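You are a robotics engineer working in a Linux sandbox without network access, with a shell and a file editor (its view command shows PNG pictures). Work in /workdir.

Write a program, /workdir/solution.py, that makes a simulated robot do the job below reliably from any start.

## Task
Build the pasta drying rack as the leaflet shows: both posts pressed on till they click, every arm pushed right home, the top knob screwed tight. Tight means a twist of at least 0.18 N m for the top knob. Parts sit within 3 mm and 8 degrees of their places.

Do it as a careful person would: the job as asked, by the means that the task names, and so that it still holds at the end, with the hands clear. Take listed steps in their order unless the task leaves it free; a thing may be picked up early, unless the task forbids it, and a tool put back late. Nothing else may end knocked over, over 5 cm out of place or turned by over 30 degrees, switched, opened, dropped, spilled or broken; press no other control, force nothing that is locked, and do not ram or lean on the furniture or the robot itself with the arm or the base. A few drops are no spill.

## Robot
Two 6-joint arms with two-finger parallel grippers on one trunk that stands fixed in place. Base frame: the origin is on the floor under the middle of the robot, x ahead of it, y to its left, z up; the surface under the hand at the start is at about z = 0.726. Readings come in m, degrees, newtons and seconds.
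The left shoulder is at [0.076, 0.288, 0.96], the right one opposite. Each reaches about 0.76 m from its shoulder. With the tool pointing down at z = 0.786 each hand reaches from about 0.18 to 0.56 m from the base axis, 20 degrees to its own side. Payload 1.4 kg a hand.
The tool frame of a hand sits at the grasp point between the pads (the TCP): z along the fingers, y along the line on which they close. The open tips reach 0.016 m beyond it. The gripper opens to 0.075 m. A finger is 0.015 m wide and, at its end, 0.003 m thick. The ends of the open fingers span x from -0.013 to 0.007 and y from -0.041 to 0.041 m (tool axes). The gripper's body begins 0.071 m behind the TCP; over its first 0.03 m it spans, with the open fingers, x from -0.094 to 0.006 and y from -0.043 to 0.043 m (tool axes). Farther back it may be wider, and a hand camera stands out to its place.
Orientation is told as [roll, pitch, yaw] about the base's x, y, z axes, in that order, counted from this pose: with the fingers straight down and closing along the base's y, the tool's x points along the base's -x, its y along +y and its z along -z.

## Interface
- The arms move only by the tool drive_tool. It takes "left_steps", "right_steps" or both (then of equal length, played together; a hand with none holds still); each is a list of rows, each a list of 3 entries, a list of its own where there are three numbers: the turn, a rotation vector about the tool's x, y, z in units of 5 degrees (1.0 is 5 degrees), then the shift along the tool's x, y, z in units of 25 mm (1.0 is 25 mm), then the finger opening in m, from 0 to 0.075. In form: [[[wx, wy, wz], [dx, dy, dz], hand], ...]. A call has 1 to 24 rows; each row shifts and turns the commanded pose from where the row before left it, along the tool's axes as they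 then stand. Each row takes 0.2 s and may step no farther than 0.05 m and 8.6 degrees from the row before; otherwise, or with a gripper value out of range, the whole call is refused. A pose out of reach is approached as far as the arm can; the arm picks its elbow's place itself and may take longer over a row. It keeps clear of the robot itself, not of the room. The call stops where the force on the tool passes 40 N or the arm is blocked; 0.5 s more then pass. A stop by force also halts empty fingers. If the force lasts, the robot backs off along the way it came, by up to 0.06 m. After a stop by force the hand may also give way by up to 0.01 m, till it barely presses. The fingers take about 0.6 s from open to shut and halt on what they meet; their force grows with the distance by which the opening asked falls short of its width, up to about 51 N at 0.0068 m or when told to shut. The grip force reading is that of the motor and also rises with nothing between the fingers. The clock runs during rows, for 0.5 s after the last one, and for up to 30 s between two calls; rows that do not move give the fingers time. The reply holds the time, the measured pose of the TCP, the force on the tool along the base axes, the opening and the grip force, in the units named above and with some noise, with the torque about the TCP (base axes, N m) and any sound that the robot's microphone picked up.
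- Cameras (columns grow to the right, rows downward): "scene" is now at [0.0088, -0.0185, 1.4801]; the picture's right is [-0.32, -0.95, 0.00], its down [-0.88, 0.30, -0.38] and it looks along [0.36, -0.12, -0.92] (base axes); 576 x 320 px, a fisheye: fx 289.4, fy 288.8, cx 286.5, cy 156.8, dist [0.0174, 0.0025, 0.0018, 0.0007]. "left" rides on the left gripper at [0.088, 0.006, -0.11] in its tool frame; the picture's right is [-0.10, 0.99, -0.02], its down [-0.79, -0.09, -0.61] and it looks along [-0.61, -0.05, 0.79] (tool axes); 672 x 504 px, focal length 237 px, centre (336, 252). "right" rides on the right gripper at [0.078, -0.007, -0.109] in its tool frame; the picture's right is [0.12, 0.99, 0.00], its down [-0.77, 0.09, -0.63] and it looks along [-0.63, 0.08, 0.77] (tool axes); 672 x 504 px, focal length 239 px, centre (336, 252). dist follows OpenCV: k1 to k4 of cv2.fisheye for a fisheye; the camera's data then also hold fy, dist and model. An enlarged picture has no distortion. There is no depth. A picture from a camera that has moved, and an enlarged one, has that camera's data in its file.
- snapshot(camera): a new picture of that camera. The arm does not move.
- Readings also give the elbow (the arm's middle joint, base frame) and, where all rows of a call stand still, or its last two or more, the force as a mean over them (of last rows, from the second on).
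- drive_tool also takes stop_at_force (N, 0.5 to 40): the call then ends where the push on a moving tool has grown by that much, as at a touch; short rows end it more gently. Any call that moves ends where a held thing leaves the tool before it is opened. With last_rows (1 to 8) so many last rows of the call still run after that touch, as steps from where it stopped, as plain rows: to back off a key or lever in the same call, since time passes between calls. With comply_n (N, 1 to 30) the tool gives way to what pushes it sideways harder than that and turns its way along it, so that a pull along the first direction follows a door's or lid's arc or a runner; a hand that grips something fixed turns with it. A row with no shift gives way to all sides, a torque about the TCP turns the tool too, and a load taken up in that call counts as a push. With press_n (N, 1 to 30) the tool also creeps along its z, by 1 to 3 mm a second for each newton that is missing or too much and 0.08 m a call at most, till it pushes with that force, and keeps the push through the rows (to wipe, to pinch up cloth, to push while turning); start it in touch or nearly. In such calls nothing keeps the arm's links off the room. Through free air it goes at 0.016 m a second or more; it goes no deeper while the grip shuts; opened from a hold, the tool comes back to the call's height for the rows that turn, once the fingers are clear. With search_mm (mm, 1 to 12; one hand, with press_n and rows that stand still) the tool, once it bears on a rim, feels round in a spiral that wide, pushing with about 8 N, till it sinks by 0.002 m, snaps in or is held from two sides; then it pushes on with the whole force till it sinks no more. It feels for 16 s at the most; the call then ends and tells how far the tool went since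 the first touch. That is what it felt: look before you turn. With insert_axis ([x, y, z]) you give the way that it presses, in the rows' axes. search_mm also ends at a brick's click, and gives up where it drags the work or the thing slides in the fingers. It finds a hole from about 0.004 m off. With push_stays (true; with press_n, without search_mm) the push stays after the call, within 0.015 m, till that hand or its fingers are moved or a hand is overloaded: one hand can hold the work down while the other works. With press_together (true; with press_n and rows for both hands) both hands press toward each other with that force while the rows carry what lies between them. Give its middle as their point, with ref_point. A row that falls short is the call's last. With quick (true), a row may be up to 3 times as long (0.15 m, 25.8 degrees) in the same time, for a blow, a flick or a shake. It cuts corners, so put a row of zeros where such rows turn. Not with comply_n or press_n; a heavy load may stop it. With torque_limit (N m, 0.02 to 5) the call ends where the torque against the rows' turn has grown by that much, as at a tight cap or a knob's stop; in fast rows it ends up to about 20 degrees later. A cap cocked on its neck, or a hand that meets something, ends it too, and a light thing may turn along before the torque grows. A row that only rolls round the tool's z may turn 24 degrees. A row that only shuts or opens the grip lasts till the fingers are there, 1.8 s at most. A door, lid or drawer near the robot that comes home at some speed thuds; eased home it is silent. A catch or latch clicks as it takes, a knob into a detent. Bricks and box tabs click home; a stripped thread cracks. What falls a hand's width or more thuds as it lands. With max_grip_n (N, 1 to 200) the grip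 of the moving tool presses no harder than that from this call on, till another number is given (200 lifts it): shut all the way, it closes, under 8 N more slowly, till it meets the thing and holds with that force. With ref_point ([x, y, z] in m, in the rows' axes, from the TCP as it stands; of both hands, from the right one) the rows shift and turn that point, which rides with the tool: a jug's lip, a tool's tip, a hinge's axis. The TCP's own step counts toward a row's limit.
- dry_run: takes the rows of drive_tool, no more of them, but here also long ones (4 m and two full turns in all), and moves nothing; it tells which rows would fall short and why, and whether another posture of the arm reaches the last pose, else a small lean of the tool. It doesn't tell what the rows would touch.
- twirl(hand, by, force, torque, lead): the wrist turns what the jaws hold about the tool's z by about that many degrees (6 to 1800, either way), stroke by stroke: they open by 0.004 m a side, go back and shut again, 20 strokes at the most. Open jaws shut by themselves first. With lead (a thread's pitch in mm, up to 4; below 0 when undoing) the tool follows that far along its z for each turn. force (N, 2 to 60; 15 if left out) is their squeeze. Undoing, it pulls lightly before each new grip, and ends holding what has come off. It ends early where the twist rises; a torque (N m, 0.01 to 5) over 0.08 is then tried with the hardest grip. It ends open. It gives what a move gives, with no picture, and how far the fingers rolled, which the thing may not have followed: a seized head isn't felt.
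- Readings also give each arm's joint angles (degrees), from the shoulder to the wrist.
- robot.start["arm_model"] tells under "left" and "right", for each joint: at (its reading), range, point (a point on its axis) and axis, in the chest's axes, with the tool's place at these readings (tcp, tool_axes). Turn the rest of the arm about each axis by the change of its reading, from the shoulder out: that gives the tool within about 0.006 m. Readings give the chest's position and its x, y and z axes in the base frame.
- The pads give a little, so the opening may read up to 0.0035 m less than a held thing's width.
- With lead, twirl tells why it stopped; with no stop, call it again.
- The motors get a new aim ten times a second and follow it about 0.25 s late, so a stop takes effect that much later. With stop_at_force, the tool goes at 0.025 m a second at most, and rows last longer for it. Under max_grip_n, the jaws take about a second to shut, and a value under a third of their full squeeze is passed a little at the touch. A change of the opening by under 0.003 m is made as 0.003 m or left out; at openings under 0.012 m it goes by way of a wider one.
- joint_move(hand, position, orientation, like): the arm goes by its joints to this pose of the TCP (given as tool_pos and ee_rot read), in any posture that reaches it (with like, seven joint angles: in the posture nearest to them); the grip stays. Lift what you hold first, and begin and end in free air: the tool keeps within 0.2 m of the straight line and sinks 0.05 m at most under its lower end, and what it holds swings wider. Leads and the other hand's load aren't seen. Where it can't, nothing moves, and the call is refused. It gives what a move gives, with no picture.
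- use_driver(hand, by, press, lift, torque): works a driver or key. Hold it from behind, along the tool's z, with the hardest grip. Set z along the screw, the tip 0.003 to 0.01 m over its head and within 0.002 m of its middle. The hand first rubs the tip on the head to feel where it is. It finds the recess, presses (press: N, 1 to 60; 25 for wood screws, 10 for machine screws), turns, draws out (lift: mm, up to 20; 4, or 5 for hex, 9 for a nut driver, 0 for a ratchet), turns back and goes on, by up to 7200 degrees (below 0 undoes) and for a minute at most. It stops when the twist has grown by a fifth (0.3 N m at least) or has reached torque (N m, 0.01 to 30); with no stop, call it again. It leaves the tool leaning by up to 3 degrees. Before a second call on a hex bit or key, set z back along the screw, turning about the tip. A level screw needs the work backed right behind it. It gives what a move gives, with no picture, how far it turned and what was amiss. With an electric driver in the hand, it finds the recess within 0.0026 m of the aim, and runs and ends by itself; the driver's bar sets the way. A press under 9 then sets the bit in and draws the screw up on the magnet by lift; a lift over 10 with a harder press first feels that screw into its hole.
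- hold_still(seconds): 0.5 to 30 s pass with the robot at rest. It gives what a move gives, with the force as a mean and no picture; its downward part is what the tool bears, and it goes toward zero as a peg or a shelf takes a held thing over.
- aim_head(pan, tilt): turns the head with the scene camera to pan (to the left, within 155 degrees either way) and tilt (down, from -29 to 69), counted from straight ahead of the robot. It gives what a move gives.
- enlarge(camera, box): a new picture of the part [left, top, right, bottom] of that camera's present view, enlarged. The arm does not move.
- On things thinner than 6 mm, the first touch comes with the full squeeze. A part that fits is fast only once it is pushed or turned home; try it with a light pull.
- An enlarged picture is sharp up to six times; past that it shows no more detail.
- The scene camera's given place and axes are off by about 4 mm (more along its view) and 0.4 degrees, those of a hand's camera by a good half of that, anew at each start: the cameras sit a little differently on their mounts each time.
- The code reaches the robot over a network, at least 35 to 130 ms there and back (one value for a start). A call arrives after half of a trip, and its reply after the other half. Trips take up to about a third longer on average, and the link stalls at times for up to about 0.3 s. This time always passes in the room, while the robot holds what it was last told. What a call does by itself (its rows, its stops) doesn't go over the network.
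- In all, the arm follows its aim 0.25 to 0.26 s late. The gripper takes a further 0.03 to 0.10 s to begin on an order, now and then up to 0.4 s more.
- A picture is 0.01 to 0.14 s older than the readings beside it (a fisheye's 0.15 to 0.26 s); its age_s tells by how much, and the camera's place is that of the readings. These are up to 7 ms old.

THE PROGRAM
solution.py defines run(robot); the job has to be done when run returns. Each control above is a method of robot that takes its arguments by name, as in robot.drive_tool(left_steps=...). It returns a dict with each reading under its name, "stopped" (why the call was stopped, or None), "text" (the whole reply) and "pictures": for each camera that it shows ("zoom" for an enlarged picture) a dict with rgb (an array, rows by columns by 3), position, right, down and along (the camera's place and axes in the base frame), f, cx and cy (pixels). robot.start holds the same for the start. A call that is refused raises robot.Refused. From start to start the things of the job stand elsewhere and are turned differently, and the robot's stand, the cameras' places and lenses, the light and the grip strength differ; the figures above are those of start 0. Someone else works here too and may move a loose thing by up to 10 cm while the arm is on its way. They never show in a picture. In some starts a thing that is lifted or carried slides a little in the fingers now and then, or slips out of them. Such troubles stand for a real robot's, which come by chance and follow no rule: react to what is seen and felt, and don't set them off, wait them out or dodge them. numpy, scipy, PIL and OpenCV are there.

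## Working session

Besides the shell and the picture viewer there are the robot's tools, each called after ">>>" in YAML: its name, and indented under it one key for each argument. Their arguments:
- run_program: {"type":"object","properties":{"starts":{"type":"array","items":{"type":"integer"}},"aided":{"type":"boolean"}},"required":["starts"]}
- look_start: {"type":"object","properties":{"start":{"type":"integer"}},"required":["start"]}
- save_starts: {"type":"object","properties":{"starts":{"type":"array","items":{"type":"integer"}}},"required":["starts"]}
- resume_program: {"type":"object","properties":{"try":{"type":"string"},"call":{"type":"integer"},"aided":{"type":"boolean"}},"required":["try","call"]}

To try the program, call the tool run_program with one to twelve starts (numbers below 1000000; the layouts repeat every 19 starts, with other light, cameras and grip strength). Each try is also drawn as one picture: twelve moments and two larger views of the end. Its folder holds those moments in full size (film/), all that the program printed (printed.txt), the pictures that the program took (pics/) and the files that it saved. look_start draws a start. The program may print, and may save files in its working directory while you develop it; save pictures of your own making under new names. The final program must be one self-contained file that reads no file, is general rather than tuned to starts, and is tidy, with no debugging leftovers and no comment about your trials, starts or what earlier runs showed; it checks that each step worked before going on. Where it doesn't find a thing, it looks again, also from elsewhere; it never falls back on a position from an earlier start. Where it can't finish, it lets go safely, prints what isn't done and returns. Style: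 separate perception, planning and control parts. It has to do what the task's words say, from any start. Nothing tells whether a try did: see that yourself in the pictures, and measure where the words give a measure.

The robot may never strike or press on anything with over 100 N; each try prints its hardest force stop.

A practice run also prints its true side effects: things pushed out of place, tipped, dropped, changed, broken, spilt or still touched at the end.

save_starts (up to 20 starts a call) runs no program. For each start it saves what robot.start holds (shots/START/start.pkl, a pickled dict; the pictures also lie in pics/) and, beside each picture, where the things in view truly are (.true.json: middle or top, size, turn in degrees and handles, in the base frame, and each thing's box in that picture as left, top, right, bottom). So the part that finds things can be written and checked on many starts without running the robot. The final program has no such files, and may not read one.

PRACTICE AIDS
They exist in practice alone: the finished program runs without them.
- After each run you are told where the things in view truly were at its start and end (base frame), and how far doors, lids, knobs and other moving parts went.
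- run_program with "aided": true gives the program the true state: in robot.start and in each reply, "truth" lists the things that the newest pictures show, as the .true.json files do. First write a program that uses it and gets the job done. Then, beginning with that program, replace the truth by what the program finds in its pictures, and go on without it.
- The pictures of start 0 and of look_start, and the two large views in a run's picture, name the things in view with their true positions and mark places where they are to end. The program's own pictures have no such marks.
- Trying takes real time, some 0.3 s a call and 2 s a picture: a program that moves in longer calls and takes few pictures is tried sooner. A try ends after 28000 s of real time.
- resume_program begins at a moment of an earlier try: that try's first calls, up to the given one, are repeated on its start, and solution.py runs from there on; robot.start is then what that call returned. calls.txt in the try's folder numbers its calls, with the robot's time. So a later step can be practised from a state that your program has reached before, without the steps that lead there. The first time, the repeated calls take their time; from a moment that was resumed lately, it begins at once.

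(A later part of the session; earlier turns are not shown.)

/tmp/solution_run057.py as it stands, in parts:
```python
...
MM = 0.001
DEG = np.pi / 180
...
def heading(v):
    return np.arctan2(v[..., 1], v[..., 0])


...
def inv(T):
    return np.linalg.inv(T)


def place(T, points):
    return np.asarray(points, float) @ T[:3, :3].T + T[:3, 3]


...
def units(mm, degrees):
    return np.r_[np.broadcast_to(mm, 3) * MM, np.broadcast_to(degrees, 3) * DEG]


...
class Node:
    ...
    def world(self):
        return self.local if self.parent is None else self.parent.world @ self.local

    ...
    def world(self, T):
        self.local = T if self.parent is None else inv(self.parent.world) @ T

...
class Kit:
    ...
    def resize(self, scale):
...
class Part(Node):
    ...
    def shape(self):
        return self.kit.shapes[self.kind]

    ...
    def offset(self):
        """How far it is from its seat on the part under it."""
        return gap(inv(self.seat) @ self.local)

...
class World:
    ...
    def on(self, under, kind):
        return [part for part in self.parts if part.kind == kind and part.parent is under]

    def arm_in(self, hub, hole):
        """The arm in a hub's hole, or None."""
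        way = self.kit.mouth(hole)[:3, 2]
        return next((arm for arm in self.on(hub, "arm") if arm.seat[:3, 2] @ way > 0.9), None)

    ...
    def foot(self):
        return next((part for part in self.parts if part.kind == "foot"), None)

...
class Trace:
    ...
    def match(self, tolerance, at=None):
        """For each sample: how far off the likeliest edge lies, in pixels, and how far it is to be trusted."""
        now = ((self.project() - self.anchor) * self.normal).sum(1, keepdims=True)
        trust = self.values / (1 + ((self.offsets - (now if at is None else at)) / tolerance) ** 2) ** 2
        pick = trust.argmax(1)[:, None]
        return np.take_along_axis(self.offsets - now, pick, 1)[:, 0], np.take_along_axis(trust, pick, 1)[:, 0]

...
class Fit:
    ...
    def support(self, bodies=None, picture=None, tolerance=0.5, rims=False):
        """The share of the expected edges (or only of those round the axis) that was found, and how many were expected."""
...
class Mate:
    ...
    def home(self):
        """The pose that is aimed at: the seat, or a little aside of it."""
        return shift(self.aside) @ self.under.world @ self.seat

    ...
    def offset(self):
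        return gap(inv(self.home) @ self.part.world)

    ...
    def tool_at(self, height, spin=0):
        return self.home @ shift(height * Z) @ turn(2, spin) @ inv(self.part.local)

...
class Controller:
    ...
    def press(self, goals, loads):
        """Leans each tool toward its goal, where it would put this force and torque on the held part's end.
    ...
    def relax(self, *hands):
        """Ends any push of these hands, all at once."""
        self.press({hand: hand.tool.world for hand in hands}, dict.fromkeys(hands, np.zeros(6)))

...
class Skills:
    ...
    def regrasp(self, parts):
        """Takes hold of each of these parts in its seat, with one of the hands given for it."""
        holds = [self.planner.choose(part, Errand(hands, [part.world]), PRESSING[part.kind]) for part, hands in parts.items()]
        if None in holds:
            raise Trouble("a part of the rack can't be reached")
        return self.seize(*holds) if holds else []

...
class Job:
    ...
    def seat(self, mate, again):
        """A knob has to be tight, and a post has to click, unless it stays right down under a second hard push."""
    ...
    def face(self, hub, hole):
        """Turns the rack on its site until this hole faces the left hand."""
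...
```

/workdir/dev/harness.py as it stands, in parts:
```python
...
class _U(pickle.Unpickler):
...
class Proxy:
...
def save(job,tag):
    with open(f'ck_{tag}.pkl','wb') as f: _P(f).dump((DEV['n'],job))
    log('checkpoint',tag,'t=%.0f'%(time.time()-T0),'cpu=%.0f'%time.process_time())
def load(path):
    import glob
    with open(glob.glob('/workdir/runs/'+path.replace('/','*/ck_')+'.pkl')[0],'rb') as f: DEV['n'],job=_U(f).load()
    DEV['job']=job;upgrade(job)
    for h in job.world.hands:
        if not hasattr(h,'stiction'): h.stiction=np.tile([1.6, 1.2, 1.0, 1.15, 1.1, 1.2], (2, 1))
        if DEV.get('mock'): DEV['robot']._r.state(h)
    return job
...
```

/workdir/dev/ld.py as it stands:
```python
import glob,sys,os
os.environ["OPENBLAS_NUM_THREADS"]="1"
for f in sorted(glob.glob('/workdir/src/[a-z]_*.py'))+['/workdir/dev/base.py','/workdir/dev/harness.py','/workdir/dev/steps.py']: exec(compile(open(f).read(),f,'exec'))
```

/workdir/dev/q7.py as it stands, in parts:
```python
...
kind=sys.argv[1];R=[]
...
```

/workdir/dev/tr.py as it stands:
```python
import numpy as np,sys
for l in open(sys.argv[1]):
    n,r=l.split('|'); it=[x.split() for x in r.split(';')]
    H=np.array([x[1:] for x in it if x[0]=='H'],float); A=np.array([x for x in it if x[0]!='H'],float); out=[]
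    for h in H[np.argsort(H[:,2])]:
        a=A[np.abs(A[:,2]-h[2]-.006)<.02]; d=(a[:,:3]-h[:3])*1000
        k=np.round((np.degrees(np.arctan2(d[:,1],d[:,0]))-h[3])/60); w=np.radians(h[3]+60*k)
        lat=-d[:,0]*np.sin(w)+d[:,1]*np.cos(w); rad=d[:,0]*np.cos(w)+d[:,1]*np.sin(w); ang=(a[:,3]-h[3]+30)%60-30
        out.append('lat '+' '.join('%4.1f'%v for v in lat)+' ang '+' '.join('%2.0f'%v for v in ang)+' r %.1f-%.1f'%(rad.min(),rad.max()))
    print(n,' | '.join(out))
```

```bash
cd /workdir && sed -n '/checkpoint pair5/,/checkpoint pair7/p' runs/054_start258/dev.txt | grep -v " tap " | cut -c1-170 | tail -32; cat dev/t.py; cat dev/steps.py | head -70; cat > /tmp/c.py <<'E'
exec(open('/workdir/dev/ld.py').read())
import re
rows=[]
for r in sorted(glob.glob('/workdir/runs/05[2-4]_*')):
    if not os.path.exists(r+'/dev.txt'): continue
    L=open(r+'/dev.txt').read().split('\n')
    for i,l in enumerate(L):
        if re.match(r'#\d+ pair (True|False)',l):
            v=[np.array(x.split(),float) for x in re.findall(r'\[([^\]]*)\]',l)]
            le=[k for k in L[:i] if ' lean ' in k][-5:]
            u=[[np.array(x.split(),float) for x in re.findall(r'\[([^\]]*)\]',k)] for k in le]
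            if all(len(x)==4 for x in u):
                for j in (0,1):
                    y=v[j][1]-72*np.radians(v[j][3]); x=v[j][0]+72*np.radians(v[j][4])
                    rows.append((y,x,j,u[-1][j][1],u[-1][j][3],u[1][j][1],u[1][j][3],u[0][j][1],u[0][j][3]))
                    if np.hypot(x,y)>2.4: print(r[-12:],l.split()[0],j,'y %.1f x %.1f'%(y,x),v[j],u[1][j],u[-1][j])
R=np.array(rows);print(len(R),R[:,:2].mean(0),R[:,:2].std(0)); print(np.corrcoef(R.T)[0].round(2))
for j in (0,1): print(R[R[:,2]==j].mean(0).round(2))
E
python /tmp/c.py
```

```text
#296 in hand arm 0.94 [-0.1 -0.2  0.3 -0.2 -0.1  0. ]
#298 look 0.96(158)/0.95(691) 0.98(33)/0.94(47) [ 1.8  4.7 37.9  0.4 -0.4  0.4] doubt 0.23 [344.8 -59.9 756.2]
#303 look 0.93(114)/0.96(660) 1.00(33)/0.92(43) [ 0.1 -0.7 20.2 -0.6 -0.7 -0.6] doubt 0.23 [344.6 -60.2 756.2]
#304 creep [ 2.2  0.5 18.4 -0.2 -0.2 -0.2]
#305 creep [-0.2 -1.1 15.5 -0.2  0.7 -0.4]
#306 creep [ 0.2 -0.2 13.7 -0.3  0.2 -0.4]
#307 lean 0.0 True [ 0.7  0.9 12.7 -0.1 -0.3 -0.1] [-4.56  4.14 -2.22]
#308 lean 0.75 True [ 0.6  1.2 10.2 -0.  -0.1  0.1] [-4.92  4.67 -2.42]
#309 lean 0 True [ 0.8 -0.6 12.  -0.2 -0.1  0.1] [-5.79  2.75 -2.74]
#311 look 0.94(103)/0.95(661) 1.00(25)/1.00(27) [ 0.5  0.4 11.7 -1.2 -0.   0.3] doubt 0.75 [344.7 -60.  756.2]
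#313 look 0.92(138)/0.94(654) 0.99(22)/0.85(19) [ 1.5  1.2 41.5 -0.8 -0.5  0.9] doubt 0.26 [344.5 -60.  756.2]
#317 look 0.92(116)/0.94(599) 0.99(26)/0.72(17) [ 0.3 -0.8 17.9  0.4 -0.2  0.4] doubt 0.25 [344.7 -59.9 756.3]
#321 look 0.92(117)/0.95(601) 0.99(26)/0.68(18) [ 0.1 -0.5 17.5 -0.1 -0.1  0.8] doubt 0.26 [344.6 -59.9 756.4]
#322 creep [ 0.1  1.1 14.9  0.3  0.4  0.7]
#323 creep [ 0.8 -0.2 12.3  0.2  0.8  0.2]
#324 lean 0.0 True [ 1.2 -0.5 10.7  0.2 -0.3 -0.2] [-3.8  -2.97 -2.87]
#325 lean 0 True [ 0.8  0.4 11.5  0.1 -0.1 -0.2] [-1.02  0.58 -1.62]
#327 look 0.93(113)/0.94(587) 0.97(20)/0.00(0) [ 0.8 -0.3 11.4  1.1 -0.  -0.3] doubt 0.80 [344.7 -59.8 756.4]
#328 lean 3.5999999999999996 True [-0.5 -0.2  8.8  0.5  0.3 -0.1] [-0.3 -2.8  8.9 -0.   0.1 -0.6] [ 2.74  2.84 -0.14] [-4.91 -5.77 -2.94]
#329 lean 7.800000000000001 True [ 1.3 -0.5  8.5 -0.2 -0.3  0.1] [ 1.1 -1.5  8.6 -0.  -0.5 -0.3] [ 0.65  9.62 -0.35] [ -6.66 -11.56  -1.34]
#330 lean 12 True [ 1.3 -1.   6.2 -0.1  0.1  9.8] [ 0.9 -2.3  3.8  0.1  0.3  9.2] [-4.6  13.15 -3.04] [  2.15 -10.08   2.31]
#331 lean 12 True [  0.3  -1.5   3.7  -0.4   0.1 -10. ] [  1.   -2.3   2.6  -0.    0.  -10.6] [7.83 9.68 2.52] [ -8.29 -11.69  -2.08]
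#332 lean 13 True [ 0.7 -1.5  1.9  0.3 -0.   9.1] [ 0.  -1.2 -2.2  0.4  0.5  9.5] [-4.51 14.98 -2.48] [  2.29 -10.54   3.07]
#333 lean 13 True [-0.3 -1.2  1.2 -0.6 -0.  -9.5] [-1.  -1.4 -2.3 -0.2 -0.1 -9.7] [ 8.36 10.69  3.04] [ -8.48 -13.07  -1.84]
#334 lean 14 True [ 0.6 -0.4  1.7  0.1 -0.4  9.7] [-0.3  0.  -3.   0.5 -0.3 10. ] [-4.43 16.53 -1.93] [  1.79 -12.62   4.  ]
#335 lean 14 True [-0.2 -2.   0.5 -0.9  0.  -9.9] [-0.7 -0.6 -1.8  0.3 -0.2 -9.9] [ 8.37 11.89  3.71] [ -9.01 -13.71  -2.02]
#336 lean 12.0 True [ 0.3 -0.9  1.1 -0.2 -0.1  0.1] [-0.6  0.6 -2.5  0.5  0.  -0.3] [-4.67 13.63 -2.15] [  2.83 -10.34   3.46]
#337 lean 6.0 True [-0.6 -0.9  0.9 -0.1  0.  -0. ] [-0.8  0.9 -2.8  0.4  0.2  0. ] [4.97 3.27 3.17] [ 2.39 -5.04  3.86]
#338 lean 0 True [-0.2 -0.9  1.4 -0.1  0.  -0. ] [-0.8  1.2 -3.1  0.2  0.2  0.1] [ 2.23 -1.14  2.23] [-2.08 -2.27  1.26]
#343 rack 0.90(912)/0.93(863)/0.93(769) [347.1 -58.5 756.3] lon0.6 arm0.6 arm0.6(0.88,0.90,31) arm0.4(0.98,0.93,32) arm0.9 hub0.2
#347 pair True [ 0.1  0.3  0.4 -0.1 -0.4  0. ] [ 0.1  0.1  0.6  0.3 -0.3  0. ]
#347 checkpoint pair7 t=1671 cpu=150
def run(robot):
    job=DEV['job']=Job(Proxy(robot));_p=Job.prepare
    Job.prepare=lambda s:(_p(s),save(s,'cal'))
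    job.work();job.withdraw();save(job,'end');say('undone:',job.undone())
def st(h):
    say(h.name[0],'p',(h.tool.world[:3,3]/MM).round(1),'F',h.force,'w %.1f'%(h.width/MM),'q',(h.joints/DEG).round())
def sup(fit,*groups): return ' '.join('/'.join('%.2f(%d)'%fit.support(g,p) for p in fit.pictures) for g in groups)
def radii(job):
    r=job.link.robot.snapshot(camera='scene');t=r.get('truth') or []
    t=t['things'] if isinstance(t,dict) else t
    up=[x for x in t if x['centre'][2]>0.86]
    hubs=[np.array(x['centre']) for x in up if 'hub' in x['name']]
    if hubs: log('truth',hubs[0],*['%.1f/%.0f'%(1e3*norm((x['centre']-hubs[0])[:2]),1e3*(x['centre'][2]-hubs[0][2])) for x in up if 'arm' in x['name']])
Mate.aside=np.zeros(3)
def upgrade(job):
    job.world.__dict__.setdefault("mirages",[])
    w=job.world
    for h in w.hands: h.__dict__.setdefault('flex',np.zeros(6));h.__dict__.setdefault('mate',None);h.tool.shape=Hand(h.name,job.link.start).tool.shape;h.fingers[0].shape=finger_shape(1);h.fingers[1].shape=finger_shape(-1)
    w.kit.resize(w.kit.mm/MM)
    for p in w.parts:
        p.__dict__.setdefault('clicked',False)
        if not hasattr(p,'home'):
            p.seat,p.home=None,False
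            if isinstance(p.parent,Part): p.seat=min(w.kit.seats(p.kind,p.parent.kind),key=lambda S:norm(gap(inv(S)@p.local)));p.home=True
    if not hasattr(job,'skills'): job.skills=Skills(w,job.eyes,job.planner,job.control);job.site=None
    job.planner.__dict__.setdefault('failed',[]);job.skills.__dict__.setdefault('latest',[])
def retry(job,f,n=4):
    for k in range(n):
        try:
            if k: job.recover(k==1)
            return f()
        except Trouble as t: say('trouble:',t)
    raise SystemExit
Mate.borne=True
def doubt(self, a, b, point):
    """The largest standard deviation of a point of body a as seen from body b."""
    J = np.zeros((3, 6 * len(self.free)))
    for i, node in enumerate(self.free):
        T, sign = node.world, (node in a.chain()) - (b is not None and node in b.chain())
        J[:, 6 * i:6 * i + 6] = sign * np.c_[T[:3, :3], np.cross(T[:3, :3].T, point - T[:3, 3]).T]
    return np.sqrt(np.linalg.eigvalsh(J @ np.linalg.solve(self.information, J.T))[-1])
Fit.doubt=doubt
Skills.twist=0
_lean=Skills.lean
def _logged_lean(s,mates,force,*a,**k):
    done=_lean(s,mates,force,*a,**k);r=s.control.link.reply
    log("lean", force, done, *[(m.offset / units(1, 1)).round(1) for m in mates], *[np.array(r.get(m.hand.name + "_mean force", r[m.hand.name + "_force"])) for m in mates]);return done
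Skills.lean=_logged_lean
053_start232 #441 1 y -2.2 x -1.5 [ 0.4 -0.4  4.   1.4 -1.5 -0. ] [ -3.8   1.3 -12.4   0.4   0.6   0.1] [ -3.6   1.5 -12.4   0.4   0.7   0.1]
053_start235 #726 0 y -3.2 x -1.8 [ 0.3  0.3  6.4  2.8 -1.7 -0. ] [-2.4  2.  16.9  0.6  0.2 -0.1] [-2.8  1.4 16.8  0.6  0.5 -0.2]
053_start235 #726 1 y -2.8 x 0.9 [ 0.1  0.   2.3  2.2  0.6 -0. ] [ 0.6 -1.2  1.7  0.3 -0.3 -0.2] [ 1.   0.4  3.8  0.2 -0.1 -0. ]
053_start236 #523 1 y -1.9 x -1.8 [ 0.2  0.1  1.7  1.6 -1.6 -0. ] [-0.4  4.1 -2.8  1.   0.3 -9.7] [-2.1  2.5 -5.6  0.4  0.7  0.2]
053_start244 #929 0 y -4.3 x -0.1 [ 0.7  0.6  4.7  3.9 -0.6 -0. ] [-2.3  2.6  4.8  1.5  0.6  8.4] [-2.3  2.6  4.8  1.5  0.6  8.4]
053_start244 #929 1 y -2.0 x 1.5 [ 0.7  0.   3.8  1.6  0.6 -0. ] [ 1.4 -0.3  5.   0.  -0.2  9.4] [ 1.4 -0.3  5.   0.  -0.2  9.4]
054_start248 #390 0 y -1.6 x 2.4 [ 0.3  0.8 -7.8  1.9  1.7 -0. ] [  0.8  -2.9   0.7  -0.8  -0.5 -10.1] [ 1.9 -2.3  5.  -0.2 -0.6 -0.5]
302 [-0.682 -0.207] [0.724 0.537]
[ 1.    0.15 -0.23 -0.27 -0.32 -0.25 -0.4  -0.28 -0.37]
[-0.52 -0.17  0.   -0.95  0.05 -0.19 -0.41  0.68  0.44]
[-0.85 -0.24  1.    1.11  0.21  0.17 -0.28  1.08  0.58]
```

```bash
cd /workdir && cat > dev/lat.py <<'E'
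exec(open('/workdir/dev/ld.py').read())
run,a,b=sys.argv[1],int(sys.argv[2]),int(sys.argv[3])
for f in sorted(glob.glob('/workdir/runs/%s*/k*.pkl'%run)):
    n=int(f.split('/')[-1][1:5])
    if a<=n<=b:
        fit,w=_U(open(f,'rb')).load()
        arms=[p for p in w.parts if p.kind=='arm' and isinstance(p.parent,Part)]
        if any(p in fit.free for p in arms):
            print(f.split('/')[-1][:9],' '.join('%4.1f/%4.1f'%tuple((place(inv(p.seat)@p.local,p.shape.centre))[[1,0]]/MM)+'(%.1f,%d)'%fit.support([p]) for p in arms))
E
python dev/lat.py 054_start258 240 460; grep -v " tap \| lean \|creep\| look " runs/054_start258/dev.txt | sed -n '/checkpoint pair5/,/checkpoint pair9/p' | cut -c1-150
```

```text
k0259_024  0.1/-0.4(1.0,254) -0.2/-0.2(0.9,196)
k0267_025  0.9/-0.8(1.0,67) -0.3/-0.5(1.0,187)
k0276_026  0.8/-0.8(1.0,110)  1.1/-0.7(0.9,43)
k0298_029  0.5/-0.4(1.0,110)  2.2/-0.9(1.0,34)
k0303_030  0.7/-0.6(1.0,86)  2.6/-1.0(1.0,34)
k0311_031  0.7/-1.0(1.0,87)  2.6/-1.0(1.0,32)
k0313_032  0.6/-1.0(1.0,30)  2.5/ 0.9(1.0,98)
k0317_033  0.6/-1.1(1.0,30)  2.6/ 1.5(1.0,52)
k0321_034  0.6/-1.1(1.0,30)  2.6/ 1.7(1.0,52)
k0327_035  0.7/-1.2(1.0,32)  2.5/ 1.8(1.0,39)
k0343_036  0.1/ 0.1(1.0,188) -0.3/-0.3(0.9,211)  0.4/-0.4(1.0,247)  2.6/ 1.5(1.0,221)
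k0351_037  0.0/-0.1(1.0,169) -0.6/-0.6(1.0,185)  1.0/-1.0(1.0,69)  2.2/ 1.7(1.0,114)
k0361_038  0.0/-0.1(1.0,136)  0.7/-0.3(1.0,53)  0.5/-0.1(1.0,112)  2.3/ 1.7(1.0,32)
k0383_041 -0.1/-0.3(1.0,60)  0.8/-0.4(1.0,33)  0.7/-0.3(1.0,110)  2.8/ 1.8(1.0,108)
k0387_042 -0.2/-0.4(1.0,56)  0.9/-0.5(1.0,32)  0.7/-0.7(1.0,86)  2.9/ 1.8(1.0,104)
k0391_043 -0.3/-0.6(1.0,56)  0.9/-0.5(1.0,32)  0.8/-1.0(1.0,86)  2.9/ 1.8(1.0,104)
k0397_044 -0.4/-0.8(1.0,56)  0.8/-0.6(1.0,32)  0.8/-1.4(1.0,86)  2.8/ 1.8(1.0,105)
k0401_045 -0.5/-1.0(1.0,56)  1.0/ 0.7(1.0,36)  0.8/-1.7(1.0,87)  2.9/ 1.7(1.0,104)
k0409_046 -0.6/-1.1(1.0,56)  1.6/ 1.5(1.0,38)  0.8/-2.0(1.0,84)  2.8/ 1.7(1.0,94)
k0411_047 -0.3/-0.6(1.0,108)  1.5/ 1.3(1.0,87)  0.9/-2.0(1.0,32)  2.9/ 1.6(1.0,70)
k0415_048 -0.3/-0.7(1.0,103)  1.7/ 1.6(1.0,32)  1.0/-2.1(1.0,32)  3.0/ 1.4(1.0,68)
k0419_049 -0.3/-0.8(1.0,103)  1.7/ 1.6(1.0,33)  1.0/-2.2(1.0,32)  3.0/ 1.3(1.0,68)
k0427_050 -0.4/-1.0(1.0,93)  1.7/ 1.6(1.0,23)  1.0/-2.2(1.0,32)  3.1/ 1.2(1.0,66)
k0447_051  0.5/ 0.3(1.0,199)  0.7/ 1.4(1.0,187)  0.8/-0.4(1.0,189)  2.7/ 1.4(1.0,262) -1.5/-0.6(0.9,199) -0.5/-0.2(1.0,249)
#263 checkpoint pair5 t=1315 cpu=144
#263 face 58.41552406905767 [10.466  4.239 -0.   ]
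#263 hold hub left 0.1 17.5 tilt 140 72 [ 0.335 -0.065  0.918]
#267 rack 0.90(669)/0.94(495) [335.5 -65.  756.2] lon0.5 arm-0.2 arm0.7 hub0.2
#270 take hub (array([ 0.5,  0.4, -0.4, -0.1,  0.3,  0. ]), 0.0536)
#276 rack 0.92(539)/0.85(220) [345.  -59.9 756.2] lon0.5 arm0.5 arm0.7 hub0.0
#278 face 1.1379018444292792 [ 0.849 -0.785 -0.   ]
#278 hold arm left 0.8 98.6 tilt 240 29 [0.396 0.119 0.755]
#280 hold arm right 3.5 73.3 tilt 245 29 [ 0.344 -0.268  0.755]
#283 locate arm 0.98(126) 0.86(471) 0.98 [-2.   1.6 -0.   0.3 -0.1  0.1]
#284 locate arm 0.99(128) 0.94(515) 0.99 [ 2.1 -0.9 -0.4 -0.3 -0.2  0.2]
#286 take arm (array([ 0.2,  0.5, -0.2,  0.2,  0.1,  0.2]), 0.0103) (array([ 0.4, -1.2, -0.2, -0. , -0.2,  0.1]), 0.0103)
#288 in hand arm 0.93 [-0.7  0.2  2.1  0.4 -0.1 -0.2]
#289 in hand arm 0.95 [ 0.3  0.4  1.   0.1 -0.2  0.1]
#292 in hand arm 0.93 [-0.2 -0.1  0.6 -0.  -0.1 -0. ]
#296 in hand arm 0.94 [-0.1 -0.2  0.3 -0.2 -0.1  0. ]
#343 rack 0.90(912)/0.93(863)/0.93(769) [347.1 -58.5 756.3] lon0.6 arm0.6 arm0.6(0.88,0.90,31) arm0.4(0.98,0.93,32) arm0.9 hub0.2
#347 pair True [ 0.1  0.3  0.4 -0.1 -0.4  0. ] [ 0.1  0.1  0.6  0.3 -0.3  0. ]
#347 checkpoint pair7 t=1671 cpu=150
#347 face 60.54614552654144 [-1.512 -2.036 -0.   ]
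#347 hold hub left 0.1 17.5 tilt 140 72 [ 0.347 -0.059  0.918]
#351 rack 0.89(816)/0.95(679) [347.3 -58.4 756.3] lon0.5 arm0.6 arm1.0 arm0.4 arm1.2 hub0.1
#354 take hub (array([ 0.5,  0.8,  1. ,  0.2, -0.2,  0. ]), 0.0536)
#361 rack 0.91(688)/0.87(271) [345.9 -60.3 756.3] lon0.6 arm0.8 arm1.0 arm0.7 arm1.2 hub0.0
#363 face 0.7338821209829433 [-0.279  0.161 -0.   ]
#363 hold arm left 0.9 98.6 tilt 240 29 [0.402 0.16  0.755]
#365 hold arm right 4.1 72.7 tilt 250 29 [ 0.338 -0.308  0.755]
#368 locate arm 0.99(128) 0.92(476) 0.99 [-0.3  1.2 -2.2  0.6 -0.3  0.3]
#369 locate arm 0.99(131) 0.99(453) 0.99 [ 0.7 -0.1 -1.  -0.1 -0.4  0.2]
#372 take arm (array([-0.9,  0.7,  0.1,  0.3, -0.5, -0.4]), 0.0103) (array([ 1.1, -1.1,  0.3,  0.1,  0.1,  0.2]), 0.0103)
#374 in hand arm 0.93 [-1.4 -0.6  2.6 -0.1 -0.2 -0.3]
#375 in hand arm 0.94 [-0.6  0.2  0.2  0.1 -0.2  0. ]
#378 in hand arm 0.96 [-0.2 -0.1  0.5 -0.  -0.1 -0. ]
#381 in hand arm 0.89 [-0.1  0.1  0.2 -0.  -0.1  0. ]
#447 rack 0.92(1017)/0.93(1038)/0.93(904) [349.  -59.1 756.5] lon0.7 arm0.8 arm1.4 arm0.7 arm0.9 arm0.5(0.89,0.88,32) arm1.9(0.92,0.72,32) hub0.1
#451 pair True [ 0.1  0.3  1.9  0.7 -0.2  0. ] [ 0.1  0.1  0.5  1.3 -0.5 -0. ]
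#451 checkpoint pair9 t=2108 cpu=158
```

```bash
cd /workdir
python - <<'E'
import cv2,numpy as np,glob
d='/workdir/runs/054_start258/'
ims=[cv2.imread(f) for n in ('0267','0276') for f in sorted(glob.glob(d+'f%s*.jpg'%n))]
H=max(a.shape[0] for a in ims);W=max(a.shape[1] for a in ims)
o=np.zeros((H*2,W*2,3),np.uint8)
for k,a in enumerate(ims): o[k//2*H:k//2*H+a.shape[0],k%2*W:k%2*W+a.shape[1]]=a
cv2.imwrite('view/a.png',cv2.resize(o,None,fx=1300/o.shape[1],fy=1300/o.shape[1],interpolation=cv2.INTER_AREA));print(o.shape)
E
```

```text
(1152, 1344, 3)
```

View /workdir/view/a.png

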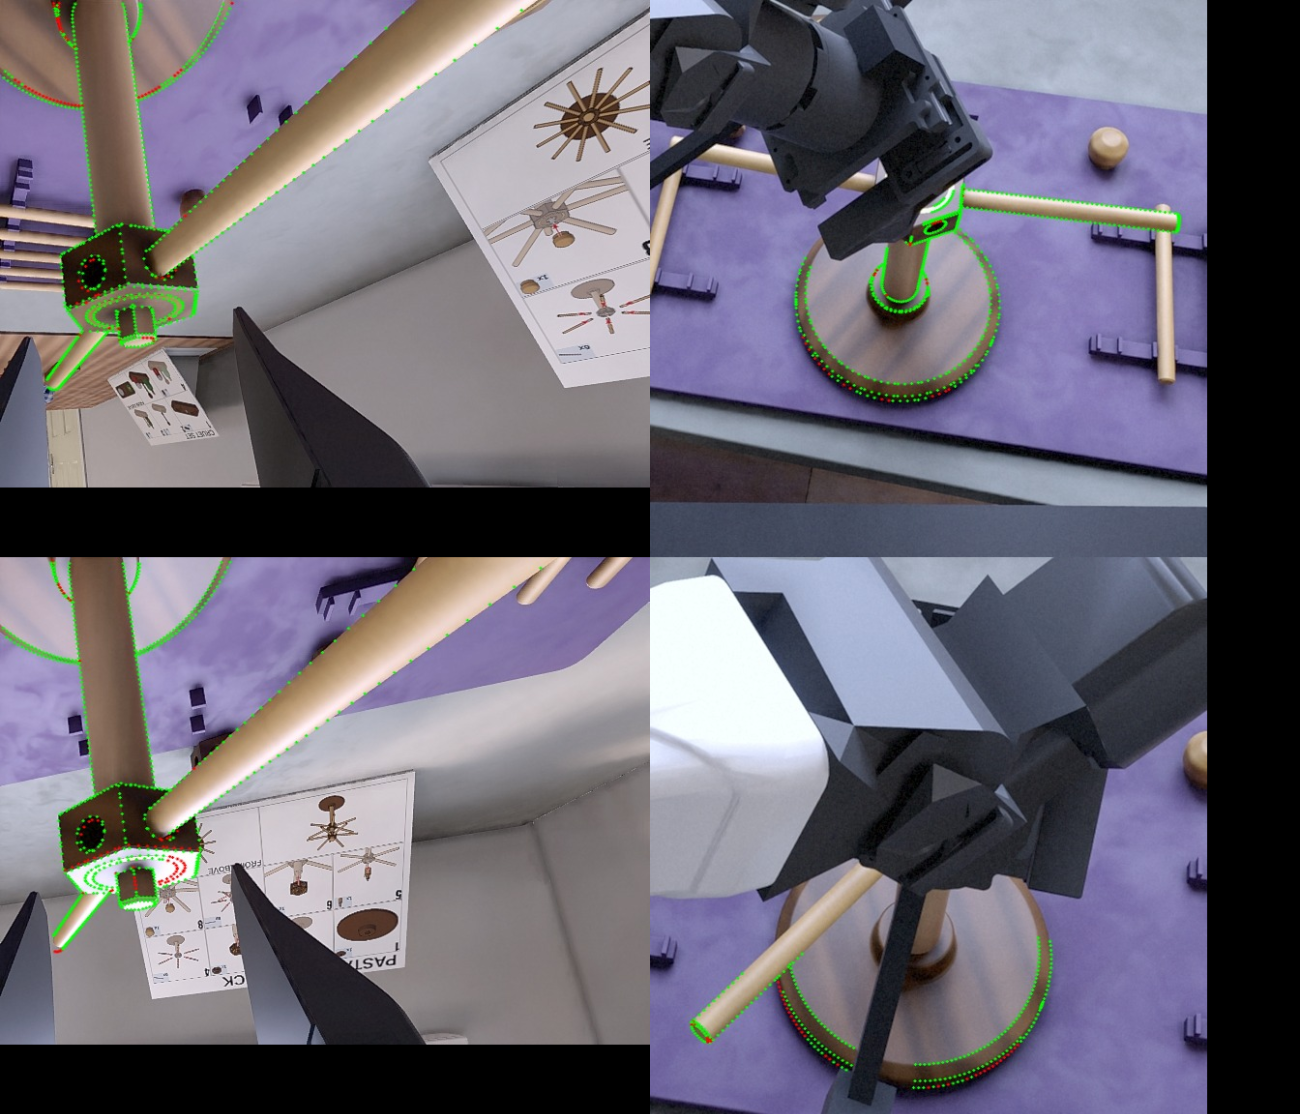

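```bash
cd /workdir && cat > /tmp/c.py <<'E'
exec(open('/workdir/dev/ld.py').read())
cks=('pair5','pair7','pair9','pair13','pair15','pair17')
for r in sorted(glob.glob('/workdir/runs/054_*')):
    hist={}
    for ck in cks:
        job=load(r.split('/')[-1]+'/'+ck); w=job.world
        for p in w.rack:
            if p.kind=='arm':
                key=(p.parent.parent.kind[0],int(round(heading(p.seat[:3,2])/DEG/60))%6)
                o=(place(inv(p.seat)@p.local,p.shape.centre)-p.shape.centre)/MM
                hist.setdefault(key,[ck+('L' if (p.middle-w.foot.middle)[1]>0 else 'R')]).append(o)
    for k,v in hist.items():
        a=np.array(v[1:])
        if np.ptp(a[:,:2],axis=0).max()>1.3: print(r[-3:],'%8s'%v[0],' | '.join('%4.1f %4.1f %4.1f'%(o[1],o[0],o[2]) for o in a))
E
python /tmp/c.py; grep -h "hold hub" runs/054_*/dev.txt | awk '{print $4,$6,$8}' | sort | uniq -c | sort -rn | head
```

```text
248   pair5L -0.3 -1.0  0.5 |  0.6 -1.1 -0.3 | -0.0  0.4  0.4 | -0.0  0.5  0.4 | -0.1  1.1  0.4 | -0.1  0.6  0.3
248   pair7L -1.6  2.4 -7.9 | -1.3  0.0 -7.5 | -1.1  0.3 -6.5 | -1.5 -1.9 -4.1 | -0.9  0.5 -3.0
249   pair9L -1.4 -0.3  0.6 | -3.4  0.4  0.2 | -3.6  0.7  0.5 | -2.9  0.5  0.4
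250   pair7R  0.4  1.1  1.4 | -0.2 -0.1  1.2 |  0.2  0.3  0.9 | -0.0  0.1  0.5 | -0.1 -0.5  0.6
250   pair9L -0.6 -0.2  0.2 |  0.6 -1.9  0.0 | -0.3  0.0  0.3 | -0.7  0.1  0.1
251   pair5R -1.1 -0.3  1.1 | -0.8 -1.7  1.0 |  0.1 -2.1  0.8 | -0.3 -0.5  0.3 | -0.2 -1.2  0.4 | -0.3 -0.1  0.4
251   pair9R -1.8 -1.1  0.7 | -1.5  0.1  0.4 | -2.0 -0.2  0.3 | -2.1  0.5  0.3
251   pair9L -1.2 -0.8  1.0 | -0.3 -1.5  0.6 | -1.2 -0.0  0.3 | -1.4 -0.0  0.1
253   pair5L -0.7 -0.7  0.5 | -1.2 -0.4  0.4 | -1.0 -0.2  0.3 | -0.7 -0.4  0.3 | -1.2 -0.1  0.4 | -1.4 -1.5  0.3
253   pair5R -0.6 -0.1  0.2 |  0.2  1.1  0.8 |  0.3  0.5  0.3 |  0.3  1.3  0.6 |  0.0  0.9  0.3 |  0.2  1.0  0.0
254   pair5R -0.2 -0.7  0.8 | -0.1  0.2  0.5 |  0.4  0.2  0.4 | -0.4  1.7  1.5 | -0.2  0.8 -0.2 | -0.7  0.3  0.0
254   pair7R -0.3  0.9  0.6 | -0.1  1.1  0.4 | -1.8 -1.0 -1.0 | -0.5  1.6 -0.6 | -0.4  1.4 -0.1
254   pair9L -1.2 -0.6  0.6 | -0.7 -2.1 -0.1 | -1.8 -0.2  0.0 | -1.6 -0.6  0.1
257   pair9R -1.3 -0.6  0.1 | -2.1 -2.3  0.0 | -1.7 -0.4  0.2 | -1.4 -0.1  0.1
257  pair13R -0.8 -0.8 -0.4 |  2.7  1.2  0.4 |  2.7  1.3  0.0
258   pair5R -0.2 -0.2  0.5 |  2.6  1.5  0.9 |  2.7  1.4  0.9 |  3.0  1.8  0.4 |  3.1  2.0  1.0 |  3.2  2.4  1.0
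258   pair7R -0.3 -0.3  0.6 |  0.7  1.4  1.4 | -0.2  1.2  1.1 | -0.4  1.7  0.7 | -0.7  1.6  0.6
258   pair7L  0.4 -0.4  0.4 |  0.8 -0.4  0.7 |  0.8  0.3  0.5 |  0.5 -0.3  0.4 |  0.6 -1.1  0.2
258   pair9R -1.5 -0.6  0.5 |  1.2  1.5 -0.1 |  1.1  1.8  0.4 |  0.7  1.6  0.2
      8 left 17.8 140
      8 left 17.5 140
      6 right 17.7 140
      6 left 17.1 140
      4 right 17.5 150
      4 right 17.2 140
      4 right 17.2 130
      4 left 18.0 140
      4 left 17.3 130
      2 right 21.6 140
```

```bash
cd /workdir && ls runs | awk -F_ '{print $1}' | uniq -c | tail -32 | tr '\n' ';'; echo; python dev/lat.py 054_start258 447 700 | awk '{print substr($0,1,130)}' | sed 's/(1.0,/(/g;s/(0.9,/(/g'; grep -v " tap \| lean \|creep\| look \|in hand\|locate" runs/054_start258/dev.txt | sed -n '/checkpoint pair9/,/checkpoint pair13/p' | cut -c1-70
```

```text
      1 025;      1 026;      1 027;      1 028;      1 029;      1 030;      1 031;      1 032;      1 033;      1 034;      1 035;      1 036;      1 037;      1 038;      1 039;      1 040;      1 041;      1 042;      1 043;      3 044;      1 045;      1 046;      1 047;     12 048;      1 049;     12 050;     12 051;      1 052;     12 053;     12 054;     12 055;     12 057;
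k0447_051  0.5/ 0.3(199)  0.7/ 1.4(187)  0.8/-0.4(189)  2.7/ 1.4(262) -1.5/-0.6(199) -0.5/-0.2(249)
k0488_055  0.6/ 0.4(75) -0.1/ 1.5(39)  0.8/-0.3(152)  2.5/ 1.5(171) -1.4/ 0.4(74) -0.5/-0.3(122)
k0493_056  0.4/ 0.3(81) -0.6/ 1.4(36)  0.6/-0.4(155)  2.3/ 1.4(165) -1.6/ 0.3(84) -0.7/-0.3(111)
k0500_057  0.4/ 0.4(81) -1.0/ 1.1(38)  0.6/-0.4(158)  2.2/ 1.4(167) -1.6/ 0.1(84) -0.7/-0.3(108)
k0503_058  0.4/ 0.4(81) -1.3/ 0.9(38)  0.7/-0.3(157)  2.3/ 1.4(166) -1.6/ 0.1(86) -0.7/-0.2(114)
k0510_059  0.4/ 0.5(85) -1.6/ 0.8(38)  0.6/-0.3(157)  2.3/ 1.3(156) -1.2/ 0.2(87) -0.6/-0.4(94)
k0518_060  0.1/ 0.2(107) -0.2/ 0.7(25)  0.5/ 0.2(110)  2.3/ 1.4(98) -1.2/-0.1(102) -1.0/ 0.4(89)
k0546_063 -0.1/-0.3(113)  0.0/ 0.9(98)  0.6/ 0.3(110)  2.4/ 1.3(98) -1.2/-0.3(82) -1.0/ 0.6(89)
k0554_064 -0.1/-0.2(113) -0.1/ 0.8(97)  0.5/ 0.2(109)  2.1/ 1.3(100) -0.5/-0.4(82) -0.9/-0.6(96)
k0611_068  0.1/-0.0(33) -4.3/ 0.3(23)  0.4/ 0.2(26)  3.4/ 1.5(71)  0.6/ 0.9(133) -0.2/-0.4(3)
k0617_069  0.1/ 0.1(46) -5.1/ 0.1(10)  0.4/ 0.1(32)  3.9/ 1.4(40)  0.6/ 0.8(124) -0.2/-0.4(0.0,0)
k0623_070  0.1/ 0.2(45) -5.6/ 0.2(9)  0.4/ 0.1(32)  4.2/ 1.2(45)  0.5/ 0.7(126) -0.2/-0.4(0.0,0)
k0628_071  0.0/ 0.3(47) -5.8/ 0.0(2)  0.3/ 0.0(36)  4.4/ 1.1(39)  0.5/ 1.0(125) -0.2/-0.4(0.0,0)
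k0638_072 -1.1/ 0.4(94) -2.1/ 0.4(33) -0.8/-0.1(79)  4.4/ 1.1(0.0,0) -0.9/ 0.3(69) -0.2/-0.4(0.0,0)
k0644_073 -0.8/ 0.0(130) -1.2/ 0.7(77) -0.3/-0.1(108)  4.4/ 1.1(0.0,0) -0.2/ 0.3(82) -1.3/-1.0(92)
k0654_074 -0.9/-0.3(116) -1.2/ 0.7(0.0,0) -0.0/-0.0(107)  4.4/ 1.1(0.0,0)  0.1/ 0.7(69) -1.1/-1.1(98)
k0678_077 -0.7/-0.5(28) -0.6/ 0.9(67)  0.4/ 0.5(55)  3.5/ 0.4(56)  0.7/ 1.2(65) -0.6/-1.2(104)
k0682_078 -0.6/-0.7(28) -0.5/ 0.9(67)  0.5/ 0.2(53)  3.6/ 0.4(28)  0.9/ 1.2(75) -0.4/-1.5(104)
k0685_079 -0.6/-0.7(26) -0.4/ 0.9(67)  0.5/ 0.1(49)  3.7/ 0.4(30)  1.1/ 1.5(68) -0.2/-1.7(104)
k0688_080 -0.6/-0.7(28) -0.4/ 0.8(67)  0.5/ 0.0(50)  3.7/ 0.4(29)  1.0/ 1.3(72) -0.2/-2.0(104)
k0695_081 -0.6/-0.8(27) -0.3/ 0.8(67)  0.6/ 0.0(50)  3.8/ 0.4(24)  1.1/ 1.3(81) -0.0/-2.2(105)
k0697_082 -0.6/-0.9(102) -0.3/ 0.8(67)  0.7/ 0.2(95)  2.8/ 1.8(69)  1.0/ 1.3(27)  0.3/-2.1(13)
#451 checkpoint pair9 t=2108 cpu=158
#451 hold short post right 5.3 17.1 tilt 60 45 [0.518 0.066 0.754]
#459 take short post (array([-0.4,  0.2, -1.2, -0.8,  0.3,  0.2]), 0.0
#473 hold short post right 2.2 27.2 tilt 125 45 [ 0.466 -0.417  0.754]
#478 take short post (array([ 1.3,  0. ,  0.7,  0.2,  0.3, -0. ]), 0.0
#512 drive_tool {'heard': 'snap'}
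#518 rack 0.89(135)/0.93(1222) [349.1 -59.  756.7] lon0.8 arm0.7 arm1.
#520 checkpoint shor10 t=2414 cpu=200
#520 hold hub right 11.5 10.3 tilt 70 72 [ 0.568 -0.013  0.756]
#525 Trouble: the hub isn't where it was
#525 checkpoint trouble525 t=2479 cpu=227
#531 find turn [0.48 0.47 0.45 0.46 0.48 0.54 0.94 0.94 0.94 0.54 0.5 
#542 find turn [0.45 0.43 0.42 0.45 0.47 0.53 0.94 0.94 0.94 0.53 0.48
#542 recovered {}
#542 hold arm left 9.2 121.8 tilt 210 29 [0.365 0.024 0.924]
#546 rack 0.90(157)/0.94(1275) [349.1 -59.1 756.5] lon0.8 arm1.0 arm1.
#548 take arm (array([-0.5,  0.5, -0.3, -0.2,  0.1,  0.2]), 0.0106)
#554 rack 0.89(137)/0.94(1269) [321.9 -41.2 756.4] lon0.8 arm0.8 arm1.
#556 hold hub left 3.4 12.4 tilt 60 72 [ 0.553 -0.012  0.77 ]
#560 Trouble: the hub isn't where it was
#560 checkpoint trouble560 t=2675 cpu=298
#566 find turn [0.42 0.41 0.42 0.43 0.46 0.53 0.94 0.94 0.94 0.51 0.45
#577 find turn [0.41 0.4  0.4  0.42 0.45 0.5  0.93 0.93 0.93 0.53 0.44
#595 recovered {}
#595 hold hub left 0.6 21.2 tilt 132 72 [ 0.577 -0.016  0.745]
#601 take hub (array([-1. ,  0.1, -1.1,  0.4,  0. , -0.2]), 0.0536)
#638 rack 0.88(266)/0.93(502) [317.3 -41.4 756.6] lon0.9 arm0.8 arm1.2
#640 checkpoint hub11 t=2918 cpu=333
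#640 face 23.623862912510155 [ 28.591 -19.683  -0.   ]
#640 hold hub left 0.1 17.5 tilt 140 72 [ 0.317 -0.041  0.982]
#644 rack 0.89(334)/0.93(1202) [317.6 -41.3 756.6] lon0.9 arm0.8 arm1.
#648 take hub (array([ 0.5,  0.5, -0.1,  0.3,  0.2, -0.2]), 0.0536)
#654 rack 0.91(335)/0.93(1044) [339.7 -55.9 756.5] lon0.9 arm0.7 arm1.
#656 face 0.7072752676869016 [ 6.154 -4.639 -0.   ]
#656 hold arm left 1.4 98.6 tilt 240 29 [0.408 0.2   0.755]
#658 hold arm right 4.8 63.7 tilt 240 29 [ 0.333 -0.349  0.755]
#665 take arm (array([ 0.6, -0.3, -0. ,  0.2, -0.2,  0.1]), 0.0103) (a
#737 rack 0.91(1268)/0.92(1434)/0.93(1293) [340.1 -55.9 756.7] lon0.9 
#741 pair True [ 0.   0.4 -0.6  0.2 -0.3  0. ] [ 0.1 -0.  -0.5  0.9 -0
#741 checkpoint pair13 t=3342 cpu=343
```

```bash
cd /workdir && grep "checkpoint" runs/054_start249/dev.txt runs/054_start257/dev.txt | cut -c1-60 | grep "pair9\|shor\|pair13\|pair15"; a=$(grep "checkpoint pair9" runs/054_start249/dev.txt | cut -d' ' -f1 | tr -d '#'); python dev/lat.py 054_start249 $((a-6)) $((a+110)) | sed 's/(1.0,/(/g;s/(0.9,/(/g';  grep -v " tap \| lean \|creep\| look \|in hand\|locate" runs/054_start249/dev.txt | sed -n '/checkpoint pair9/,/checkpoint shor/p' | cut -c1-70
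```

```text
runs/054_start249/dev.txt:#521 checkpoint pair9 t=2067 cpu=8
runs/054_start249/dev.txt:#655 checkpoint shor10 t=2618 cpu=
runs/054_start249/dev.txt:#795 checkpoint pair13 t=3165 cpu=
runs/054_start249/dev.txt:#894 checkpoint pair15 t=3578 cpu=
runs/054_start257/dev.txt:#514 checkpoint pair9 t=2159 cpu=1
runs/054_start257/dev.txt:#586 checkpoint shor10 t=2530 cpu=
runs/054_start257/dev.txt:#717 checkpoint pair13 t=3058 cpu=
runs/054_start257/dev.txt:#816 checkpoint pair15 t=3471 cpu=
k0516_058 -1.4/-0.3(265) -1.0/ 0.1(262) -1.5/-0.4(165) -1.1/-0.7(187) -0.7/-0.1(205) -0.5/ 0.4(187)
k0625_064 -2.9/ 0.4(86) -0.6/ 0.1(23) -1.9/-0.6(130) -1.7/-0.8(127) -1.4/ 0.1(73) -0.7/ 0.5(157)
k0630_065 -3.1/ 0.3(89) -0.3/ 0.1(26) -2.0/-0.3(87) -1.8/-0.8(128) -1.6/ 0.1(74) -0.9/ 0.5(163)
#521 checkpoint pair9 t=2067 cpu=82
#521 hold short post left 7.6 25.0 tilt 105 44 [0.451 0.336 0.745]
#527 take short post (array([-0.1,  0.3, -0.6,  0.7,  0.2, -0.2]), 0.0
#530 Trouble: the short post can't be brought to its seat as it is hel
#530 checkpoint trouble530 t=2087 cpu=85
#536 find turn [0.48 0.5  0.5  0.51 0.53 0.56 0.68 0.94 0.64 0.55 0.5 
#556 find turn [0.48 0.49 0.49 0.49 0.51 0.55 0.66 0.94 0.64 0.54 0.5 
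#556 recovered {}
#556 hold short post left 8.9 25.0 tilt 105 44 [0.454 0.335 0.745]
#563 take short post (array([-0.6, -0.3, -0.2,  0.1,  0.1, -0. ]), 0.0
#566 Trouble: the short post can't be brought to its seat as it is hel
#566 checkpoint trouble566 t=2216 cpu=108
#572 find turn [0.48 0.5  0.5  0.51 0.53 0.56 0.66 0.94 0.64 0.55 0.51
#591 find turn [0.48 0.49 0.49 0.49 0.51 0.54 0.71 0.94 0.64 0.55 0.5 
#591 recovered {}
#591 hold short post left 9.7 22.2 tilt 90 44 [0.459 0.335 0.746]
#597 take short post (array([-0.4,  0.2,  0.1,  0.4,  0.3,  0.1]), 0.0
#610 hold short post left 2.5 27.3 tilt 130 44 [0.373 0.51  0.747]
#615 take short post (array([-0. , -0.7, -0.2,  0. , -0.1,  0.1]), 0.0
#647 drive_tool {'heard': 'snap'}
#653 rack 0.90(139)/0.93(1153) [333.2 142.7 746.5] lon0.6 arm0.7 arm0.
#655 checkpoint shor10 t=2618 cpu=195
```

```bash
cd /workdir && cat dev/u.py; cat dev/base.py; cat >> dev/steps.py <<'E'
def arms_truth(job,tag=''):
    r=job.link.robot.snapshot(camera='scene');t=r.get('truth') or []
    t=t['things'] if isinstance(t,dict) else t
    up=[x for x in t if x['centre'][2]>0.86]
    for h in [x for x in up if 'hub' in x['name']]:
        out=[]
        for x in up:
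            d=(np.array(x['centre'])-h['centre'])*1e3
            if 'arm' in x['name'] and abs(d[2]-6)<20:
                k=np.round((np.degrees(heading(d))-h['yaw'])/60);w=np.radians(h['yaw']+60*k)
                out.append('@%d r%.1f y%.1f z%.0f a%d t%d e%.0f'%(np.degrees(heading(d)),d[0]*np.cos(w)+d[1]*np.sin(w),-d[0]*np.sin(w)+d[1]*np.cos(w),d[2],(x['yaw']-h['yaw']+30)%60-30,x['tilt'],1e3*(x['foot_top_z'][1]-x['foot_top_z'][0])))
        log('TRUTH',tag,h['centre'],h['tilt'],' | '.join(out))
def arms_seen(job,tag=''):
    log('SEEN',tag,' | '.join('@%d '%(heading(p.world[:3,2])/DEG)+'%.1f %.1f %.1f'%tuple(((place(inv(p.seat)@p.local,p.shape.centre)-p.shape.centre)/MM)[[1,0,2]]) for p in job.world.rack if p.kind=='arm'))
E
cat > dev/x1.py <<'E'
def pull(job,mates):
    s=job.skills;h0=[m.height for m in mates]
    for f in (0,1,2,3,4,5,6,8,10,12,14,16,18,20,23,26):
        ok=s.control.press({m.hand:m.tool_at(m.height+1*MM) for m in mates},{m.hand:np.r_[f*m.home[:3,2]*(1,1,0)-0.3*Z,0,0,0] for m in mates})
        r=job.link.reply
        log('PULL',f,ok,*[(m.offset/units(1,1)).round(1) for m in mates],*[np.array(r.get(m.hand.name+"_mean force",r[m.hand.name+"_force"])) for m in mates])
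        arms_truth(job,f)
        if sum(m.height for m in mates)-sum(h0)>9*MM or not ok: break
    s.control.relax(*(m.hand for m in mates))
def run(robot):
    Proxy(robot);job=load('054_start258/pair7');w=job.world;s=job.skills
    hub=[p for p in w.rack if p.kind=='hub'][0]
    arms_truth(job,'start');arms_seen(job)
    bad=max(w.on(hub,'arm'),key=lambda p:abs(p.offset[3]))
    k=([w.arm_in(hub,k) for k in range(6)].index(bad)+3)%6
    job.face(hub,k)
    arms_truth(job,'faced');arms_seen(job)
    mates=s.regrasp({w.arm_in(hub,k):[w.hands[0]],bad:[w.hands[1]]})
    arms_truth(job,'held')
    save(job,'held')
    pull(job,mates)
E
dev/mk dev/x1.py; python dev/mock.py dev/x1.py 2>&1 | tail -3
```

```text
def run(robot):
    Proxy(robot);job=load('051_start212/hub3');CARRYING['arm'].depths=(2,)
    job.fill([p for p in job.world.rack if p.kind=='hub'][0]);say('undone:',job.undone())
import time, pickle, os
np.set_printoptions(precision=3,suppress=True,linewidth=170)
def TP(p,e=(0,0,0)): return read_pose({'a_ee_rot':e,'a_tool_pos':p},'a')
def rpy_of(T): return Rotation.from_matrix(T[:3,:3]@np.diag([-1.,1,-1])).as_euler('xyz',degrees=True)
def proj(c,P):
    P=np.atleast_2d(P)-c['position'];x,y,z=P@c['right'],P@c['down'],P@c['along']
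    if c.get('model')=='fisheye':
        r=np.hypot(x,y);th=np.arctan2(r,z);k=c['dist'];td=th*(1+k[0]*th**2+k[1]*th**4+k[2]*th**6+k[3]*th**8)
        return np.c_[c['cx']+c['f']*td*x/r,c['cy']+c['fy']*td*y/r]
    return np.c_[c['cx']+c['f']*x/z,c['cy']+c['f']*y/z]
def campose(c): return pose(Rotation.from_matrix(np.c_[c['right'],c['down'],c['along']]).as_matrix(),c['position'])
def draw(fit,pic,gamma=0.65,up=1):
    im=(255*(pic.rgb[:,:,::-1]/255.)**gamma).astype(np.uint8).copy()
    if up!=1: im=cv2.resize(im,None,fx=up,fy=up,interpolation=cv2.INTER_CUBIC)
    for t in fit.traces:
        if t.picture is pic:
            tr=t.match(np.hypot(0.5*t.per_mm,2.0))[1] if hasattr(t,'values') else np.ones(len(t))
            for p,w in zip(t.project(),tr):
                cv2.circle(im,tuple(int(round(x*8)) for x in np.clip((p+0.5)*up-0.5,-5000,5000)),7,(0,255,0) if w>0.25 else (0,0,255),-1,cv2.LINE_AA,3)
    return im
def sheet(ims,cols,name='/workdir/view/a.png',sc=1):
    ims=[cv2.resize(a,None,fx=sc,fy=sc,interpolation=cv2.INTER_AREA) for a in ims]
    H=max(a.shape[0] for a in ims);W=max(a.shape[1] for a in ims)
    o=np.zeros((H*((len(ims)+cols-1)//cols),W*cols,3),np.uint8)
    for k,a in enumerate(ims): o[k//cols*H:k//cols*H+a.shape[0],k%cols*W:k%cols*W+a.shape[1]]=a
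    cv2.imwrite(name,o)
def truth(s):
    import json
    th={}
    for c in ['scene','left','right']:
        for t in json.load(open(f'/workdir/shots/{s%19}/pics/000_{c}.true.json'))['things']: th[(t['name'],tuple(t['centre']))]=t
    return list(th.values())
def loadpic(path):
    import json
    c={k:(np.array(v) if isinstance(v,list) else v) for k,v in json.load(open(path+'.json')).items()}
    c['rgb']=cv2.imread(path+'.png')[:,:,::-1].copy();return c
def zoom(run,n):
    "the picture that call n of a run took"
    import glob
    d=glob.glob('/workdir/runs/'+run)[0]
    calls=[int(l.split()[0]) for l in open(d+'/calls.txt') if 'enlarge' in l]
    fs=sorted(glob.glob(d+'/pics/*_zoom.png'),key=lambda f:int(f.split('/')[-1].split('_')[0]))
    return loadpic(fs[calls.index(n)][:-4])
```

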